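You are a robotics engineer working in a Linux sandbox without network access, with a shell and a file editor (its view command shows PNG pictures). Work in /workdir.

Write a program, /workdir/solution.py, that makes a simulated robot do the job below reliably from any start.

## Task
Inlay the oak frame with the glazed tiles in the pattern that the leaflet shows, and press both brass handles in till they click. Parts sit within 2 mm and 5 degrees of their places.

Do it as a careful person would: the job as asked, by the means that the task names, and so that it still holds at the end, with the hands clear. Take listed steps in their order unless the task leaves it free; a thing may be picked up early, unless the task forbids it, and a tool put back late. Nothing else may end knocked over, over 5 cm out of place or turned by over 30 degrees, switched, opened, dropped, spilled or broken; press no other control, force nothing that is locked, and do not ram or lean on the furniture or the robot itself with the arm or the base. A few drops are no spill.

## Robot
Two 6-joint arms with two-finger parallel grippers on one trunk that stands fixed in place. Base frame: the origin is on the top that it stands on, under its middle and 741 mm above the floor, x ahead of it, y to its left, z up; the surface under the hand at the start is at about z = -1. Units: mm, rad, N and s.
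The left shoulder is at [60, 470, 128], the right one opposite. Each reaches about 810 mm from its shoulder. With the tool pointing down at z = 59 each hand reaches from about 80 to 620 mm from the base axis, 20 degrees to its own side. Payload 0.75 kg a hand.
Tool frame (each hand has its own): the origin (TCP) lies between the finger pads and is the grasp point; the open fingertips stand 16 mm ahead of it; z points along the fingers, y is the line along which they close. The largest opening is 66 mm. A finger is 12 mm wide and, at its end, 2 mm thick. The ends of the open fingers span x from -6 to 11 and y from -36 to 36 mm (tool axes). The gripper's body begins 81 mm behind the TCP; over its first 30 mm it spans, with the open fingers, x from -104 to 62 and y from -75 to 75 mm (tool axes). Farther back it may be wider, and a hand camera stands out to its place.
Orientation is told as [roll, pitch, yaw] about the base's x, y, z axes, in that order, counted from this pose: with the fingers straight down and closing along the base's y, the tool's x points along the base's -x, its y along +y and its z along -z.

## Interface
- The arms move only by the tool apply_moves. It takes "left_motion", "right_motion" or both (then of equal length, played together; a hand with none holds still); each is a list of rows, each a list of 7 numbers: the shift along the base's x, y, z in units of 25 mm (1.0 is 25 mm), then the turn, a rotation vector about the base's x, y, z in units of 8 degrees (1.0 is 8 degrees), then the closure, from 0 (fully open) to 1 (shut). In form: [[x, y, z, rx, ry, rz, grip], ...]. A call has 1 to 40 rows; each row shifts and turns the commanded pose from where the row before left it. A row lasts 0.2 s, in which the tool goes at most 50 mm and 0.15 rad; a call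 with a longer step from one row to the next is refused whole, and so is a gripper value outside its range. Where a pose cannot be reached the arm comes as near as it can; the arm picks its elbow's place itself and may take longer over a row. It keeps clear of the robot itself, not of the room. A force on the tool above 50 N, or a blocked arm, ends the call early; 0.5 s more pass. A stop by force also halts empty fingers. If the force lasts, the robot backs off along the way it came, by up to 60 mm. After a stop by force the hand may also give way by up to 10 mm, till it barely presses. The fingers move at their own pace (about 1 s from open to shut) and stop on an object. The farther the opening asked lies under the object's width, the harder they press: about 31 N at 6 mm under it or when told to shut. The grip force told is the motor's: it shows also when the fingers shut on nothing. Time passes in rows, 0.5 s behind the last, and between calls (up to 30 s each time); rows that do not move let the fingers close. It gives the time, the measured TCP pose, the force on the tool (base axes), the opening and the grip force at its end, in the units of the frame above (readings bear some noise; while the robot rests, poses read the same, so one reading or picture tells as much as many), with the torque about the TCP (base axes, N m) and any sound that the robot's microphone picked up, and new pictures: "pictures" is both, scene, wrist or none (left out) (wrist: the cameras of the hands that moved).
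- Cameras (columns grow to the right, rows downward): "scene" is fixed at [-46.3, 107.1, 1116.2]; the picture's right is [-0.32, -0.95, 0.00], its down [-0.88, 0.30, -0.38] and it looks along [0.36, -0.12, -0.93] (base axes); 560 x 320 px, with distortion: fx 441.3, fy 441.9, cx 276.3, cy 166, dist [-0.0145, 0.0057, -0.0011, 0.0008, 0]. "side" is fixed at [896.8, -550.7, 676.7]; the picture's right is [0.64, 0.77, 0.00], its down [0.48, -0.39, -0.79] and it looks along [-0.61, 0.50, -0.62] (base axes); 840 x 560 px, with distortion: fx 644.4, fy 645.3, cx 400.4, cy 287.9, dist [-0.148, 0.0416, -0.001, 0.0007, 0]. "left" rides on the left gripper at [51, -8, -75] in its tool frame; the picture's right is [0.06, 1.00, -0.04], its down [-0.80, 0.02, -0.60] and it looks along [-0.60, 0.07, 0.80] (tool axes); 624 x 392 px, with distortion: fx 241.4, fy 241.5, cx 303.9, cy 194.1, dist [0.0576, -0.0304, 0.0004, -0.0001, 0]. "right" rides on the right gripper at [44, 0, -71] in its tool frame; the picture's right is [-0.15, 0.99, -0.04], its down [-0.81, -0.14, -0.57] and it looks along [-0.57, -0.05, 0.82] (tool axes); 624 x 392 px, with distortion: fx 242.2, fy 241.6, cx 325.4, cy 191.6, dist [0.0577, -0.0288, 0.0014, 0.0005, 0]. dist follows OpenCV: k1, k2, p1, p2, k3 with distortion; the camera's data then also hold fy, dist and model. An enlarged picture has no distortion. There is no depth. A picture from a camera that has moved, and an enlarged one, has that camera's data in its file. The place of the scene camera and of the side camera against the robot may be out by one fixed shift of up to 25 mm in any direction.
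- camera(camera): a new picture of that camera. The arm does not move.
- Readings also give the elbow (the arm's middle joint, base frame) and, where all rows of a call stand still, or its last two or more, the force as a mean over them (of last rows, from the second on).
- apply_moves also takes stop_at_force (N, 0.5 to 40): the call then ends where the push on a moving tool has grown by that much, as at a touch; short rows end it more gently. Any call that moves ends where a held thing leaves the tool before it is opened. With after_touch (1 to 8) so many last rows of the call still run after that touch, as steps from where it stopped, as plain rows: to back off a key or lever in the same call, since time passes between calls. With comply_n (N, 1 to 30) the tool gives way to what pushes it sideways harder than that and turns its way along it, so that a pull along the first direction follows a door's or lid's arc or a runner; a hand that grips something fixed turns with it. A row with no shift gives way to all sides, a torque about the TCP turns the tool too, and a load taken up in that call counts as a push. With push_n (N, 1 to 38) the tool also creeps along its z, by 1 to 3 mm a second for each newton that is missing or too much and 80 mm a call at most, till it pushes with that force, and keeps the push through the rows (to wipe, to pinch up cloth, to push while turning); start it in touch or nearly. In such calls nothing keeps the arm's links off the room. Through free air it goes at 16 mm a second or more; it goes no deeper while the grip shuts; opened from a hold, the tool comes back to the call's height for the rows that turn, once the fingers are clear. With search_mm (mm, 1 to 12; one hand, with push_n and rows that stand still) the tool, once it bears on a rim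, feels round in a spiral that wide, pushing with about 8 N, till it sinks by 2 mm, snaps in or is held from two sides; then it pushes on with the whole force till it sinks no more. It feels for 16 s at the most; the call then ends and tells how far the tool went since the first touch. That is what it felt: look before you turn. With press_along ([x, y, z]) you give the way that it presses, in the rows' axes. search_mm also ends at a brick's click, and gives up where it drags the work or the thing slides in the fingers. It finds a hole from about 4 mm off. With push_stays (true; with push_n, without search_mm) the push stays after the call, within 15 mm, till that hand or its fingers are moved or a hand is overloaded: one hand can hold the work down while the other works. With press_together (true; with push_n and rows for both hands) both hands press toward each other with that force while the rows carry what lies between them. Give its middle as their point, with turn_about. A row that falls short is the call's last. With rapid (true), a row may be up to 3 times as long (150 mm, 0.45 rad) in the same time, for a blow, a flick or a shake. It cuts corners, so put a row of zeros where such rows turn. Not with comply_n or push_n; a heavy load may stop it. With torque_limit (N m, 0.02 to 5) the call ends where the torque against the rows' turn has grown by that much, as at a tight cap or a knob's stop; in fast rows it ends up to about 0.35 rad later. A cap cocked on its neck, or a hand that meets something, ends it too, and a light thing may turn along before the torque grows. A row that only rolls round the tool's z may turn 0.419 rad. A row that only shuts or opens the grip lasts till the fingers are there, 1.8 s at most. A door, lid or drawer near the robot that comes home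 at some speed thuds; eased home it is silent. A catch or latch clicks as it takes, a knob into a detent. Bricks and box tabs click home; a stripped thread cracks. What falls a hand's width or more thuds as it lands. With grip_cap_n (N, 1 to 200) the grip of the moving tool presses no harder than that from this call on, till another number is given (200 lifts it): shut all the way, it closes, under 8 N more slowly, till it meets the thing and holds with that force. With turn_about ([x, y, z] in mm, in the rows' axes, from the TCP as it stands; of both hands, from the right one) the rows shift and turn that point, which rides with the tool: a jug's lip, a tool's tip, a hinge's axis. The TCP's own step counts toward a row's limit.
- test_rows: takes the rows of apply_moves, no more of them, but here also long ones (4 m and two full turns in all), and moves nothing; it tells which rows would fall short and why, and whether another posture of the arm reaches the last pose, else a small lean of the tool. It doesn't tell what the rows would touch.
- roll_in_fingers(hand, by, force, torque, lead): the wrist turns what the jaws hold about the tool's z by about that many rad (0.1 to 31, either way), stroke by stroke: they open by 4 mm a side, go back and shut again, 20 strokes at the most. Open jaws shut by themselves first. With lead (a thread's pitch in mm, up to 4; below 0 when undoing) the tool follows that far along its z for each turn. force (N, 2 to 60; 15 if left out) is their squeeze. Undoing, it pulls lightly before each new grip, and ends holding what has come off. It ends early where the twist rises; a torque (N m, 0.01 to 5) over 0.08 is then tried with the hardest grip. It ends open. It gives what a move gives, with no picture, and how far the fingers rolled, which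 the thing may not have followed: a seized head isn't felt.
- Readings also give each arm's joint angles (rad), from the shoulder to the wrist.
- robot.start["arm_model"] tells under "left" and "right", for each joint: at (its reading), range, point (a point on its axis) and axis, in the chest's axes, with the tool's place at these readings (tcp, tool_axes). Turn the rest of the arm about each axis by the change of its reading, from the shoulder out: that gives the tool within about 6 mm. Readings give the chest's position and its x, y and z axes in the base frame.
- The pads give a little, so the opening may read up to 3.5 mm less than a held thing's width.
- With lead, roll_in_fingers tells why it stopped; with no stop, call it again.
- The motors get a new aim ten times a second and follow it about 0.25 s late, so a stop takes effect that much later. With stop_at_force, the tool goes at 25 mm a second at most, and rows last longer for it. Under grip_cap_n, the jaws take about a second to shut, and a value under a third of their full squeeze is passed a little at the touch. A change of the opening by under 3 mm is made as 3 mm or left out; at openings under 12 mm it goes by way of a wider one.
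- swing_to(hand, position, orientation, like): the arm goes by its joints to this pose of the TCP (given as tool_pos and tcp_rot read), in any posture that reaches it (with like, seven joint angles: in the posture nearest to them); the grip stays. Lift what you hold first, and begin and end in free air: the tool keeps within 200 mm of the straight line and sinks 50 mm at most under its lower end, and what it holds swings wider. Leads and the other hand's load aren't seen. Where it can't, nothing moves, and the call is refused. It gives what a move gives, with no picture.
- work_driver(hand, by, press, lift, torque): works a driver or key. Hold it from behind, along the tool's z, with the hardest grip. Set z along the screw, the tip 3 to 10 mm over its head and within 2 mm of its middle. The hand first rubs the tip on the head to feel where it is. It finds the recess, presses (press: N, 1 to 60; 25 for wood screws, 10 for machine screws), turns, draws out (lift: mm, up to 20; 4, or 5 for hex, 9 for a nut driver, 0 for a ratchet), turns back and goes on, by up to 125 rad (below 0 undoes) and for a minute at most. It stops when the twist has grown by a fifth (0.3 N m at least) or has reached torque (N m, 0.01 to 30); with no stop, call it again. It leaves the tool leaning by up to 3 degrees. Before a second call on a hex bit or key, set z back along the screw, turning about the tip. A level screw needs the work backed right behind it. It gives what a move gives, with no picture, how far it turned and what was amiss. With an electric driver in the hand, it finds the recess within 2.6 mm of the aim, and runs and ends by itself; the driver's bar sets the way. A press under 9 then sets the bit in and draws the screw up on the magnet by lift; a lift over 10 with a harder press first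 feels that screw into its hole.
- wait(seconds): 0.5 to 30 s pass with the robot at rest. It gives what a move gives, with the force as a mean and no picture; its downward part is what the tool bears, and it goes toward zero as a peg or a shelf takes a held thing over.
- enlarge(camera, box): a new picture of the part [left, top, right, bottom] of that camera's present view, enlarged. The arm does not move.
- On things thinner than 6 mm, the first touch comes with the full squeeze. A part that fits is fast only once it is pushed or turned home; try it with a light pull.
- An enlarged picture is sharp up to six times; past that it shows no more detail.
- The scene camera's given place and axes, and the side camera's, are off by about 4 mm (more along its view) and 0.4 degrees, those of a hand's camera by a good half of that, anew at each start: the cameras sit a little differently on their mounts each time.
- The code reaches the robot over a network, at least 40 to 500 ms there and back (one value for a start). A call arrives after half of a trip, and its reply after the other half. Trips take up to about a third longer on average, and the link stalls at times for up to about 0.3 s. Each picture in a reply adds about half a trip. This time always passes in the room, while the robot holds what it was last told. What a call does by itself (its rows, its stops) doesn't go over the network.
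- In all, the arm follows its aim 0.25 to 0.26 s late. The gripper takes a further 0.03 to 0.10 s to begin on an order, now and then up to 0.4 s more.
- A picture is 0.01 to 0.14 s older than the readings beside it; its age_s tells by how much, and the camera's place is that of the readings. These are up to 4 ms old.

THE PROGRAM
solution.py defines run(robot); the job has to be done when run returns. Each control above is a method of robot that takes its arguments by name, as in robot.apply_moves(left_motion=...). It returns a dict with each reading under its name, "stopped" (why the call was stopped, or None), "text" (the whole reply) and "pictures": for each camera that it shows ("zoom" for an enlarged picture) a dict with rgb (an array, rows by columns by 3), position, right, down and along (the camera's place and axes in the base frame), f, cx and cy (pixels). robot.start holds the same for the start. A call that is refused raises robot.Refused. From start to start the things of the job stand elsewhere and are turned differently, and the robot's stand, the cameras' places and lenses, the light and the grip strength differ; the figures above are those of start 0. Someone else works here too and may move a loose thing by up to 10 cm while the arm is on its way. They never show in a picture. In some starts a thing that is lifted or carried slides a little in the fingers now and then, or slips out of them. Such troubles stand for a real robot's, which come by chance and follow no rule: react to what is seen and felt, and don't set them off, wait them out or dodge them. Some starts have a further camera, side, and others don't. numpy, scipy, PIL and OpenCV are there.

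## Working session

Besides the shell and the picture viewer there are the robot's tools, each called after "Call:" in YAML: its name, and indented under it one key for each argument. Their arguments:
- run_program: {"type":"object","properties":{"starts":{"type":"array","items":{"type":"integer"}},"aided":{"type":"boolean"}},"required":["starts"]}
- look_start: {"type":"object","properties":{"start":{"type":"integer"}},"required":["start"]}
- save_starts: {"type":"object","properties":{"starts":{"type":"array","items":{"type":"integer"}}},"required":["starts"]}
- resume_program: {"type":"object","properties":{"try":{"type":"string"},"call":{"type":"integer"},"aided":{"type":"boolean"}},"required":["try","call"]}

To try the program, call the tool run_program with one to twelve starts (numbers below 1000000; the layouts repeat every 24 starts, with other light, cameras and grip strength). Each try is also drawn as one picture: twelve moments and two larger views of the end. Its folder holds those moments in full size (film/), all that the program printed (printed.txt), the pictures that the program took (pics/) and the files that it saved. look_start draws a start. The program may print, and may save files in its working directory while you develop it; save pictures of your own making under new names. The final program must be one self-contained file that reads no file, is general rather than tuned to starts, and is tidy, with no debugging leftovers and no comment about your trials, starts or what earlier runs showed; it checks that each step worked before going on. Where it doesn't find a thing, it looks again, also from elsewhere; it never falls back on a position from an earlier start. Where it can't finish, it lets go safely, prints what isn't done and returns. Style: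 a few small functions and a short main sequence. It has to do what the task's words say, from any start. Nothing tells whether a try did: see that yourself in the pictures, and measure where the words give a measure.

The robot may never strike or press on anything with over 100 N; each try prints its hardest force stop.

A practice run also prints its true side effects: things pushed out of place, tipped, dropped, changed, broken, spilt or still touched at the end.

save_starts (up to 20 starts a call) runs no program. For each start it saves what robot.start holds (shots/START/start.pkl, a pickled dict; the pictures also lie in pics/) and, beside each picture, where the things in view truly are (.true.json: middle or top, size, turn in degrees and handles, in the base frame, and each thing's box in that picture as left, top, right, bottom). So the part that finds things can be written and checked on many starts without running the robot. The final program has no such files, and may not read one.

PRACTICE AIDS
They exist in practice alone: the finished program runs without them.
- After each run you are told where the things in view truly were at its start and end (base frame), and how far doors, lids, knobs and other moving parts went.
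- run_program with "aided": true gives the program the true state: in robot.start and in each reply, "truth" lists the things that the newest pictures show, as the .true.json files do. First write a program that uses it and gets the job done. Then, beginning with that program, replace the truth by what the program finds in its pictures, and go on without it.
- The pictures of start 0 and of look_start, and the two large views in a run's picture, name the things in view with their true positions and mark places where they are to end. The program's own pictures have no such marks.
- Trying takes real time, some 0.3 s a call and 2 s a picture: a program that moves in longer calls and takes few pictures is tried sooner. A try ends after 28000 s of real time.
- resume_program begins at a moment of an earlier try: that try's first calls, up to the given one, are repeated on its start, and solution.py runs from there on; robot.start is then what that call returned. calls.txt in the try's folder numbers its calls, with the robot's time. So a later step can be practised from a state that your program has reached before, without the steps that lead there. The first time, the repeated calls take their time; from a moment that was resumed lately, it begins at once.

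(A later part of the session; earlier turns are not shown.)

View /workdir/tmp/a.png

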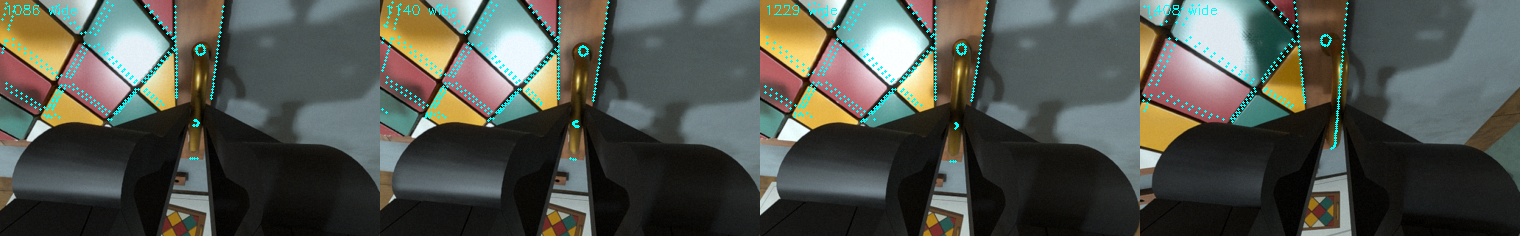

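```bash
cd /workdir && ls && wc -l src/*
```

```text
build.py
calls.py
dev.py
ed.py
ends.py
exp
heard.py
lg.sh
lr.sh
mk.sh
mont.py
pics
runs
sc.py
sh.py
shots
solution.py
src
start0
tmp
tr.sh
   75 src/00_head.py
  223 src/10_shapes.py
  266 src/20_vision.py
  198 src/30_arm.py
   74 src/40_calib.py
  288 src/50_bench.py
  129 src/60_plan.py
  165 src/70_job.py
  302 src/80_errand.py
 1720 total
```

```bash
cd /workdir && cat src/70_job*
```

```text
# ---------------------------------------------------------------- the robot at the bench

class Worker:
    """Both arms and the scene camera at the bench."""

    def __init__(self, robot):
        self.arms, self.scene = [Arm(robot, "left"), Arm(robot, "right")], Camera(robot, "scene")
        self.stand_clear()
        seen = find_frame(self.scene)
        frame = calibrate(self.arms, seen)
        self.scene_pose = frame @ inv(seen) @ camera_pose(self.scene.whole)
        view = self.scene.scan(self.scene_pose, 4)
        keep('cal', frame=frame, seen=seen, arms={a.name: (a.zero, a.mount) for a in self.arms}); print('frame', p6(frame)) #DEV
        self.bench = Bench(frame, view)

    def other(self, arm):
        return self.arms[arm is self.arms[0]]

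    def stand_clear(self):
        for arm in self.arms:
            arm.anchor()
            arm.park()
            arm.grip(OPEN)

    def go(self, arm, goal, load=()):
        """Travel to the goal as low as the way is clear; `load` holds points of a carried part."""
        opening = max(arm.width, arm.opening)
        arm.anchor()
        for height, gap in ((62, 8), (80, 8), (100, 6), (130, 3), (170, 0), (220, -5)):
            height += self.bench.mat.place[2, 3]
            path = arm.route(goal, height)
            tools = np.array([arm.pose_at(joints) for ends in zip([arm.joints, *path], path) for joints in np.linspace(*ends, 3)])
            tools = tools[tools[:, 2, 3] > height - 2]
            gaps = room(self.bench.obstacles(), tools, [*fingers(opening), *BODY, *load])
            if gaps.min() > gap and allowed(arm, tools, opening).all():
                return arm.follow(path)
        raise Trouble(f"the {arm.name} hand has no clear way")

    def watch(self, arm, point):
        """Bring the hand's camera to look at the point from the arm's own side."""
        arm.opening = OPEN
        self.go(arm, pose(point + (0, 215 * arm.side, 155)) @ yawed(-90 * arm.side) @ turned(-45 * DEG * Y) @ DOWN)

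    def reach(self, arm, goal, opening):
        """Send the empty hand to the goal, once the other one is out of its way."""
        other, arm.opening = self.other(arm), opening
        if other.side * other.pose[1, 3] < 400 or other.pose[2, 3] < 150:
            self.watch(other, np.array([320, 200 * other.side, 20]))
        self.go(arm, goal)

    def take_stock(self):
        """Find the loose parts anew: with the scene camera, and with the hands' cameras if some are missing."""
        self.stand_clear()
        view = self.scene.scan(self.scene_pose, 4)
        self.bench.renew(view)
        self.bench.survey(view)
        keep('scan', view, frame=self.bench.frame.place, filled=[s.filled for s in self.bench.slots]); print('  missing', [getattr(s, 'name', 'strip') for s in self.bench.missing()]) #DEV
        for (x, y, z, pitch), arm in product([(440, 130, 140, 0), (400, 370, 220, 0.45), (230, 150, 200, 0.2)], self.arms):
            if self.bench.missing():
                self.reach(arm, pose((x, y * arm.side, z), pitch * Y) @ DOWN, OPEN)
                view = arm.masked(arm.camera.scan(arm.pose @ arm.mount, 2))
                self.bench.survey(view)
                keep('hscan', view); print('  missing', [getattr(s, 'name', 'strip') for s in self.bench.missing()]) #DEV
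        keep('stock', loose=[(getattr(t.shape, 'name', 'strip'), t.place, t.tint, t.score) for t in self.bench.loose]) #DEV

    def correction(self, view, blockers, least=0.45):
        """The change of the view's camera pose that makes it agree with the frame, of which it must show so much."""
        frame, view.blockers = self.bench.frame.place, self.bench.laid() + blockers
        place, found = fit([view], FRAME, frame, 4, (1.0, 0.2 * DEG))
        if found < 0.88:
            wide, better = fit([view], FRAME, frame, 9, (2.0, 0.2 * DEG))
            place, found = (wide, better) if better > max(0.75, found + 0.12) else (place, found)
        keep('wide', view, nominal=frame, frame=place, filled=[s.filled for s in self.bench.slots]); self.note = getattr(self, 'note', '').split('|')[-1] + '|F%.2f %s' % (found, d6(frame, place)[:3]) #DEV
        if found < least:
            raise Trouble("the frame is not where it was")
        return frame @ inv(place)

    def frame_views(self, arm, part):
        """Close views of the part from the hand over it and from the other one, put right by the frame."""
        watcher = self.other(arm)
        own = self.correction(arm.look(), [part], least=0.1)
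        other = self.correction(arm.masked(watcher.look(self.bench.frame.corners, 15), BODY), [part])
        views = [hand.look(part.corners, 12) for hand in (arm, watcher)]
        views[1].camera = inv(own) @ other @ views[1].camera
        arm.masked(views[1], BODY)
        for view in views:
            view.camera, view.blockers = own @ view.camera, self.bench.around(part)
            keep('close', view, part=part.place, shape=part.shape.name) #DEV
        return views

    def touch(self, spots, opening):
        """Set the fingertips down on one of the spots; gives the arm."""
        arm, tool = easiest(self.arms, self.bench.obstacles(), spots, opening)
        self.reach(arm, raised(tool, 9), opening)
        arm.settle(raised(tool, 4), 0.9, 10)
        arm.move(raised(tool, -1), 3)
        return arm

    def press(self, handle):
        """Press the handle down with two fingertips on its bar, harder and harder till it clicks."""
        arm = self.touch([pose(carry(handle.place, BAR * Z) + TUBE * Z, (heading(handle.place[:, 0]) + np.pi / 2) * Z)], 36)
        start, rest, give = arm.pose, arm.aim, arm.yielding(-Z)
        for force in range(6, 50, 4):
            if not arm.snapped and arm.force[2] < 42 and norm(between(start, arm.pose)[:3]) < 6:
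                arm.send(arm.paced(np.linspace(arm.aim, rest + force * give, 3)))
                print('   press', force, arm.force, d6(start, arm.pose), arm.width, arm.snapped) #DEV
        arm.send(arm.paced(np.linspace(arm.aim, rest, 4)))
        arm.move(raised(start, 25))

    def slide(self, part, shift):
        """Slide the part along by so much, with the fingertips on top of it."""
        tops = sorted(part.core[::2] + 5 * Z, key=lambda top: norm(top - part.middle))
        arm = self.touch([pose(top) @ yawed(yaw) for top in tops for yaw in range(0, 180, 30)], 0)
        start, give = arm.pose, arm.yielding(-(3 + norm(shift) / 25) * Z)
        print('  slide', shift, p6(start @ DOWN), arm.force) #DEV
        arm.follow([joints + give for joints in arm.straight(start, pose(shift) @ start, 1 + norm(shift) / 25)])
        print('  slid', d6(start, arm.pose), arm.force) #DEV
        arm.move(arm.pose @ pose(-30 * Z))

    def seat(self, part, slot):
        """Help a part at its slot to go right home, and see whether it has."""
        goal, handle = self.bench.place(slot), part.shape is HANDLE
        for attempt in range(4):
            arm = min(self.arms, key=lambda arm: norm(arm.pose[:3, 3] - goal[:3, 3]))
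            if abs(self.other(arm).pose[1, 3] - goal[1, 3]) > 240:
                self.watch(self.other(arm), goal[:3, 3])
            part.place, _ = track(self.frame_views(arm, part), part.shape, part.place, (2, 2, 1, DEG, DEG, 2 * DEG))
            aside, height = part.misfit(goal)
            keep('measure', place=part.place); print('  SEAT', slot, round(aside, 2), round(height, 2), d6(part.nearest(goal), part.place), self.note) #DEV
            if handle:
                slot.filled = height < (3 if any(arm.snapped for arm in self.arms) else 1 if attempt else 0)
            else:
                slot.filled = aside < 1.9 and height < 1.5
            if slot.filled or attempt == 3 or (handle and max(aside, height) > 6):
                break
            if handle:
                self.press(part)
            else:
                self.slide(part, 4 * unit(((goal - part.place)[:3, 3] + 10 * part.place[:3, 2]) * (1, 1, 0)))
            part.place = part.nearest(goal)
        if slot.filled:
            self.bench.loose.remove(part)
            self.forget_sounds()

    def forget_sounds(self):
        for arm in self.arms:
            arm.snapped = False

    def check(self):
        """Look the frame over from both sides; a slot whose part is no longer home counts as empty."""
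        bench, views = self.bench, []
        self.stand_clear()
        for arm in self.arms:
            self.watch(arm, bench.frame.middle)
            views.append(arm.look(bench.frame.corners, 15))
            views[-1].camera = self.correction(views[-1], []) @ views[-1].camera
        for slot, part in zip([slot for slot in bench.slots if slot.filled], bench.laid()):
            slot.filled = False
            for view in views:
                view.blockers = bench.around(part)
            part.place, found = fit(views, part.shape, part.place, 3, (2, 3 * DEG))
            slot.filled = found > 0.4 and max(part.misfit(bench.place(slot))) < 2.3
            if found > 0.4 and not slot.filled:
                bench.doubtful.append(part)
            print('  CHECK', slot, round(found, 2), np.round(part.misfit(bench.place(slot)), 1), d6(bench.place(slot), part.place)) #DEV
```

```bash
cd /workdir && cat src/80_errand*
```

```text
# ---------------------------------------------------------------- moving one part

class Errand:
    """One part's move from where it lies to one of the slots, or to a stop on the way."""

    def __init__(self, worker, part, slots, failures):
        self.worker, self.bench, self.part, self.shape = worker, worker.bench, part, part.shape
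        self.slots, self.failures = slots, failures
        self.arm = self.plan = self.origin = None
        self.held = None                # the part's pose in the tool frame while it is gripped

    def inspect(self, trust=False):
        """Find the part again from close by; with `trust` it keeps its attitude if that still fits."""
        part, view = self.part, self.arm.look([self.part.middle], 70)
        prior = part.place #DEV
        view.blockers = self.bench.around(part)
        place, found = fit([view], self.shape, part.place, 4, (3, 3, 1, 2 * DEG, 2 * DEG, 3 * DEG))
        if not trust or found < 0.72:
            bare = copy(view)
            bare.blockers, bare.known = [], [thing for thing in self.bench.loose if thing is not part and thing.shape is part.shape]
            guesses = [thing.place for thing in [part] + recognise(bare, [self.shape], self.bench.under(part.middle), 28)[:3]]
            place, found = best_fit([view], self.shape, guesses, reach=4)
        keep('inspect', view, shape=self.shape.name, place=place, prior=prior, found=found); free = part.nearest(place) #DEV
        seen = Thing(self.shape, part.nearest(place))
        seen.note_colour(view)
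        if found + min(0, seen.likeness(view)) < 0.72 - 0.025 * self.failures or self.bench.is_laid(seen):
            raise Trouble(f"a {self.shape.name} is not where it was seen")
        part.place, part.tint, part.seen_close = seen.place, part.tint * (1 if part.seen_close else 0.6), True
        part.note_colour(view)
        if self.shape is not HANDLE:
            part.note_face(view)
        self.bench.put_right(part, view)
        print('  inspect', self.arm.name[0], round(found, 2), p6(part.place), d6(part.place, free), view.tint(part.core)) #DEV

    def look_from(self, turns):
        """Inspect the part along the z of one of these turns, with the hand that gets there best."""
        spots = [pose(self.part.middle) @ turn @ pose(distance * Z) for distance, turn in product((62, 80, 105), turns)]
        self.arm, tool = easiest(self.worker.arms, self.bench.obstacles(), spots, OPEN)
        self.worker.reach(self.arm, tool, OPEN)
        self.inspect()

    def look_over(self):
        """Take a first close look: from above, and at a slant if it is a tile on its edge."""
        if not self.part.on_edge:
            self.look_from([yawed(50 * self.failures + yaw) for yaw in range(0, 180, 90 if self.failures else 20)])
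        if self.part.on_edge:
            across = turned(heading(self.part.place[:, 2]) * Z) @ yawed(90 + 180 * self.failures)
            self.look_from([across @ turned(slant * DEG * X) for slant in (35, 25, -35, -25)])

    def draw_out(self):
        """Slide a part that can't be gripped where it lies into the open."""
        shift = way_out(self.bench, self.part)
        self.worker.slide(self.part, shift)
        self.part.place = pose(shift) @ self.part.place
        self.look_over()

    def approach(self):
        """Plan the move and bring the hand over the part, till the plan stands the look from there."""
        for leeway in range(1, 7):
            self.plan = plan = plan_move(self.worker.arms, self.bench, self.part, self.slots, self.failures)
            if plan is None:
                self.draw_out()
                continue
            over = self.part.place @ plan.grasp @ pose(-45 * Z)
            if plan.arm is self.arm and abs(self.arm.path([over])[0] - self.arm.joints).max() < 0.4:
                return
            self.arm, planned = plan.arm, self.part.place
            self.worker.reach(self.arm, over, plan.width + plan.leeway)
            self.inspect(trust=self.part.on_edge)
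            if max(self.part.misfit(planned)) < leeway:
                return
        raise Trouble(f"no grasp of the {self.shape.name} was found")

    def look_again(self, spread):
        view = self.arm.look(self.part.corners, 10)
        view.blockers = self.bench.around(self.part)
        prior = self.part.place; keep('again', view, shape=self.shape.name, place=prior) #DEV
        self.part.place, _ = track([view], self.shape, self.part.place, spread)
        self.part.note_colour(view)
        KEEP[-1].update(place=self.part.place, prior=prior); print('  again', d6(inv(self.arm.pose) @ prior, inv(self.arm.pose) @ self.part.place)) #DEV

    def pick(self):
        """Grip the part and lift it."""
        arm, plan, part = self.arm, self.plan, self.part
        arm.opening = plan.width + plan.leeway
        arm.move(part.place @ plan.grasp @ pose(-17 * Z), 14)
        self.look_again((1.5, 1.5, 0.3, *self.shape.play[3:]))
        tool = part.place @ plan.grasp
        arm.settle(tool @ pose(-13 * Z), 1.3, 5)
        arm.move(tool @ pose(-0.7 * Z), 4)
        arm.settle(tool, 0.7, 6)
        held, miss = inv(arm.pose) @ part.place, (inv(tool) @ arm.pose)[:3, 3]
        if norm(miss) < 3:
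            arm.grip(max(0, plan.width - 9))
        print('  gripped', miss, arm.width, plan.width, arm.force) #DEV
        if not -4 < arm.width - plan.width < 2.5:
            self.let_go(10)
            raise Trouble(f"the {self.shape.name} was not gripped well")
        twist = between(inv(plan.grasp), held)
        self.held = moved(held, np.r_[0, plan.aside - (held @ plan.grasp)[1, 3], 0, -twist[3], 0, -twist[5]])
        self.origin = arm.pose
        self.bench.loose.remove(part)
        arm.move(raised(arm.pose, 25))
        self.worker.forget_sounds()
        part.place = arm.pose @ self.held
        self.look_again(self.shape.play)
        self.held = inv(arm.pose) @ part.place

    def bring(self, goal):
        self.worker.go(self.arm, goal @ inv(self.held), [carry(self.held, self.shape.corners)])

    def let_go(self, gap=6):
        self.held = None
        self.arm.grip(min(OPEN, self.plan.width + gap))
        self.arm.move(self.arm.pose @ pose(-28 * Z))

    def give_up(self):
        """Forget the part; if it is still in the hand, set it down where it was taken, or failing that right below."""
        arm = self.arm
        self.bench.loose = [thing for thing in self.bench.loose if thing is not self.part]
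        self.bench.failed += [self.part] * (self.origin is None)
        if self.held is not None:
            arm.anchor()
        if self.held is not None and arm.width > self.plan.width - 5:
            lowest = min(carry(arm.pose @ self.held, self.shape.corners), key=lambda corner: corner[2])
            spot, self.origin = self.origin, pose(self.bench.under(lowest) - lowest) @ arm.pose
            arm.move(raised(arm.pose, 15))
            self.bring(raised(spot, 8) @ self.held)
            arm.settle(raised(spot, 2), 1.2, 3)
            self.let_go()

    def measure(self, held):
        """See where the held part is against the frame; gives its pose from the tool, as the arm reckons that."""
        arm, part = self.arm, self.part
        part.place = arm.pose @ held
        views = self.worker.frame_views(arm, part)
        tool = views[0].camera @ inv(arm.mount)
        part.place, shifted = track(views, self.shape, tool @ self.held, self.shape.play)
        keep('measure', place=part.place); print('   measure', d6(self.plan.goal, part.place), 'held', d6(self.held, inv(tool) @ part.place), self.worker.note) #DEV
        if shifted:
            self.held = inv(tool) @ part.place
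        part.note_colour(views[0])
        if part.colour != self.plan.slot.colour:
            raise Trouble(f"the {self.shape.name} is not {self.plan.slot.colour} after all")
        return inv(arm.pose) @ part.place

    def steer(self, goal, held, within, tries):
        tool = goal @ inv(held)
        if room(self.bench.obstacles(), tool, BODY) < 0:
            raise Trouble(f"the {self.shape.name} has turned too far in the fingers")
        self.arm.settle(tool, within, tries, carry(held, self.shape.corners))

    def align(self, goal, within, held):
        """Bring the held part to the goal by sight."""
        for attempt in range(8):
            self.steer(goal, held, 0.7 * within, 12)
            held = self.measure(held)
            if np.less(self.part.misfit(goal), (within, within + 1)).all():
                return held
            if attempt and max(self.part.misfit(goal)) > 4:
                break
            within += 0.07
        raise Trouble(f"the {self.shape.name} could not be lined up")

    def lowest(self, held):
        """How far over the goal the part has to be let go for the opening fingers to touch nothing."""
        heights = np.arange(2.5, 14, 0.5)
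        tools = np.array([raised(self.plan.goal, height) @ inv(held) for height in heights])
        return heights[np.minimum(room(self.bench.obstacles(), tools, fingers(self.plan.width + 6)), 1.2).argmax()]

    def insert(self):
        """Line the part up over its slot, lower it in and let it go."""
        arm, part, handle = self.arm, self.part, self.shape is HANDLE
        goal = self.plan.goal @ pose({LARGE: 0.5, SMALL: -0.5}.get(self.shape, 0) * Y)     # a little away from the rim
        self.bring(raised(goal, THICK + 6))
        self.worker.watch(self.worker.other(arm), goal[:3, 3])
        held = self.align(raised(goal, THICK + 4), 1.5, self.held)
        for _ in range(5):
            arm.move(raised(goal, RIM + 2.5) @ inv(held), 3)
            held = self.align(raised(goal, RIM + 2.5), 0.8, held)
            low = raised(goal, 2.5 if handle else max(4.5, self.lowest(held)))
            arm.move(low @ inv(held), 2)
            self.steer(low, held, *((1.5, 2) if handle else (0.7, 6)))
            held = self.measure(held) if handle else held
            part.place = arm.pose @ held
            print('   lowered', np.round(part.misfit(low), 2), d6(goal, part.place), arm.force) #DEV
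            if np.less(part.misfit(low), (3, 1.9) if handle else (0.95, 2)).all():
                self.let_go(14 if handle else 6)
                part.place = low if handle else self.plan.goal
                return
        raise Trouble(f"the {self.shape.name} did not go in")

    def set_down(self):
        """Leave the part at its stop; a tile that is tipped up is swept over onto its underside."""
        arm, goal = self.arm, raised(self.plan.goal, self.lowest(self.held))
        self.bring(raised(goal, 7))
        arm.settle(goal @ inv(self.held), 0.8, 8)
        if self.plan.width == THICK:
            arm.grip(THICK + 8)
            arm.move(pose(-35 * unit(goal[:3, 2] * (1, 1, 0))) @ arm.pose, 5)
        self.let_go(10)
        self.part.place = self.plan.goal
        if self.plan.width == THICK or self.part.on_edge:           # it now shows another face
            self.part = Thing(self.shape, self.plan.goal)

    def do(self):
        self.look_over()
        slot = self.bench.slot_at(self.part)
        if self.part.colour not in (self.slots[0].colour, "clay"):
            return
        if slot in self.slots:
            self.worker.seat(self.part, slot)
            if slot.filled:
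                return
        self.approach()
        self.pick()
        slot = self.plan.slot
        (self.insert if slot else self.set_down)()
        self.bench.loose.append(self.part)
        if slot:
            self.worker.seat(self.part, slot)
            if not slot.filled:
                raise Trouble(f"the {slot} did not go home")


def choose(bench, slot, failures):
    """The loose part to try next for this kind of slot."""
    parts = [part for part in bench.loose if part.shape is slot.shape and part.colour == slot.colour]
    parts = parts or [part for part in bench.loose if part.shape is slot.shape and not part.seen_close]
    if parts:
        parts.sort(key=lambda part: (part.colour != "white", not part.seen_close, bench.frame.distance(part.middle)))
        return parts[failures // 3 % len(parts)]
    parts = [part for part in bench.doubtful if part.shape is slot.shape]
    if not parts:
        raise Trouble(f"no {slot.colour} {slot.shape.name} was found")
    part = max(parts, key=lambda part: part.score + 0.15 * (part.colour == slot.colour))
    bench.doubtful.remove(part)
    bench.loose.append(part)
    return part


def persist(robot, step):
    """Do the step, at the third attempt if need be."""
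    for _ in range(2):
        try:
            return step()
        except (Trouble, robot.Refused) as trouble:
            print("Trying again:", trouble)
            print('TROUBLE', trouble, [f.name for f in traceback.extract_tb(trouble.__traceback__)][1:]) #DEV
    return step()


def fill(robot, worker, colour, shape):
    """Fill the slots of one step of the leaflet; after any trouble, tidy up and look afresh."""
    bench, failures = worker.bench, 0
    for _ in range(40):
        slots, errand = [slot for slot in bench.slots if (slot.colour, slot.shape, slot.filled) == (colour, shape, False)], None
        if not slots or failures > 7:
            return
        try:
            errand = Errand(worker, choose(bench, slots[0], failures), slots, failures)
            print('NEXT', slots[0].colour, slots[0].shape.name, p6(errand.part.place), errand.part.tint) #DEV
            errand.do()
            failures *= not any(slot.filled for slot in slots)
        except (Trouble, robot.Refused) as trouble:
            print("Trying again:", trouble)
            print('TROUBLE', str(trouble)[:100], [f.name for f in traceback.extract_tb(trouble.__traceback__)][2:]) #DEV
            failures += 1
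            TROUBLES.append(1); assert len(TROUBLES) < MAXT #DEV
            if errand:
                persist(robot, errand.give_up)
            if not errand or failures % 3 == 0:
                bench.loose = []
            persist(robot, worker.take_stock)


def do_steps(robot, worker, steps):
    """Do these steps of the leaflet, and again what a last look finds undone."""
    shapes = [shape for _, shape, _ in steps]
    persist(robot, worker.take_stock)
    for _ in range(3):
        for colour, shape, _ in steps:
            fill(robot, worker, colour, shape)
        persist(robot, worker.check)
        if all(slot.filled for slot in worker.bench.slots if slot.shape in shapes):
            return


def run(robot):
    worker = None
    try:
        worker = persist(robot, lambda: Worker(robot))
        STEPS[:FIRST] = [] #DEV
        do_steps(robot, worker, STEPS[:-1])
        do_steps(robot, worker, STEPS)
        persist(robot, worker.stand_clear)
    except (Trouble, robot.Refused) as trouble:
        print("Stopped:", trouble)
    undone = [str(slot) for slot in worker.bench.slots if not slot.filled] if worker else ["the whole job"]
    print("Not done: " + ", ".join(undone) if undone else "All tiles are laid and both handles are in.")
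    if worker: keep('end', worker.scene.look(worker.scene_pose, worker.bench.frame.corners, 20), frame=worker.bench.frame.place) #DEV
FIRST, MAXT, TROUBLES = 0, 16, [] #DEV
```

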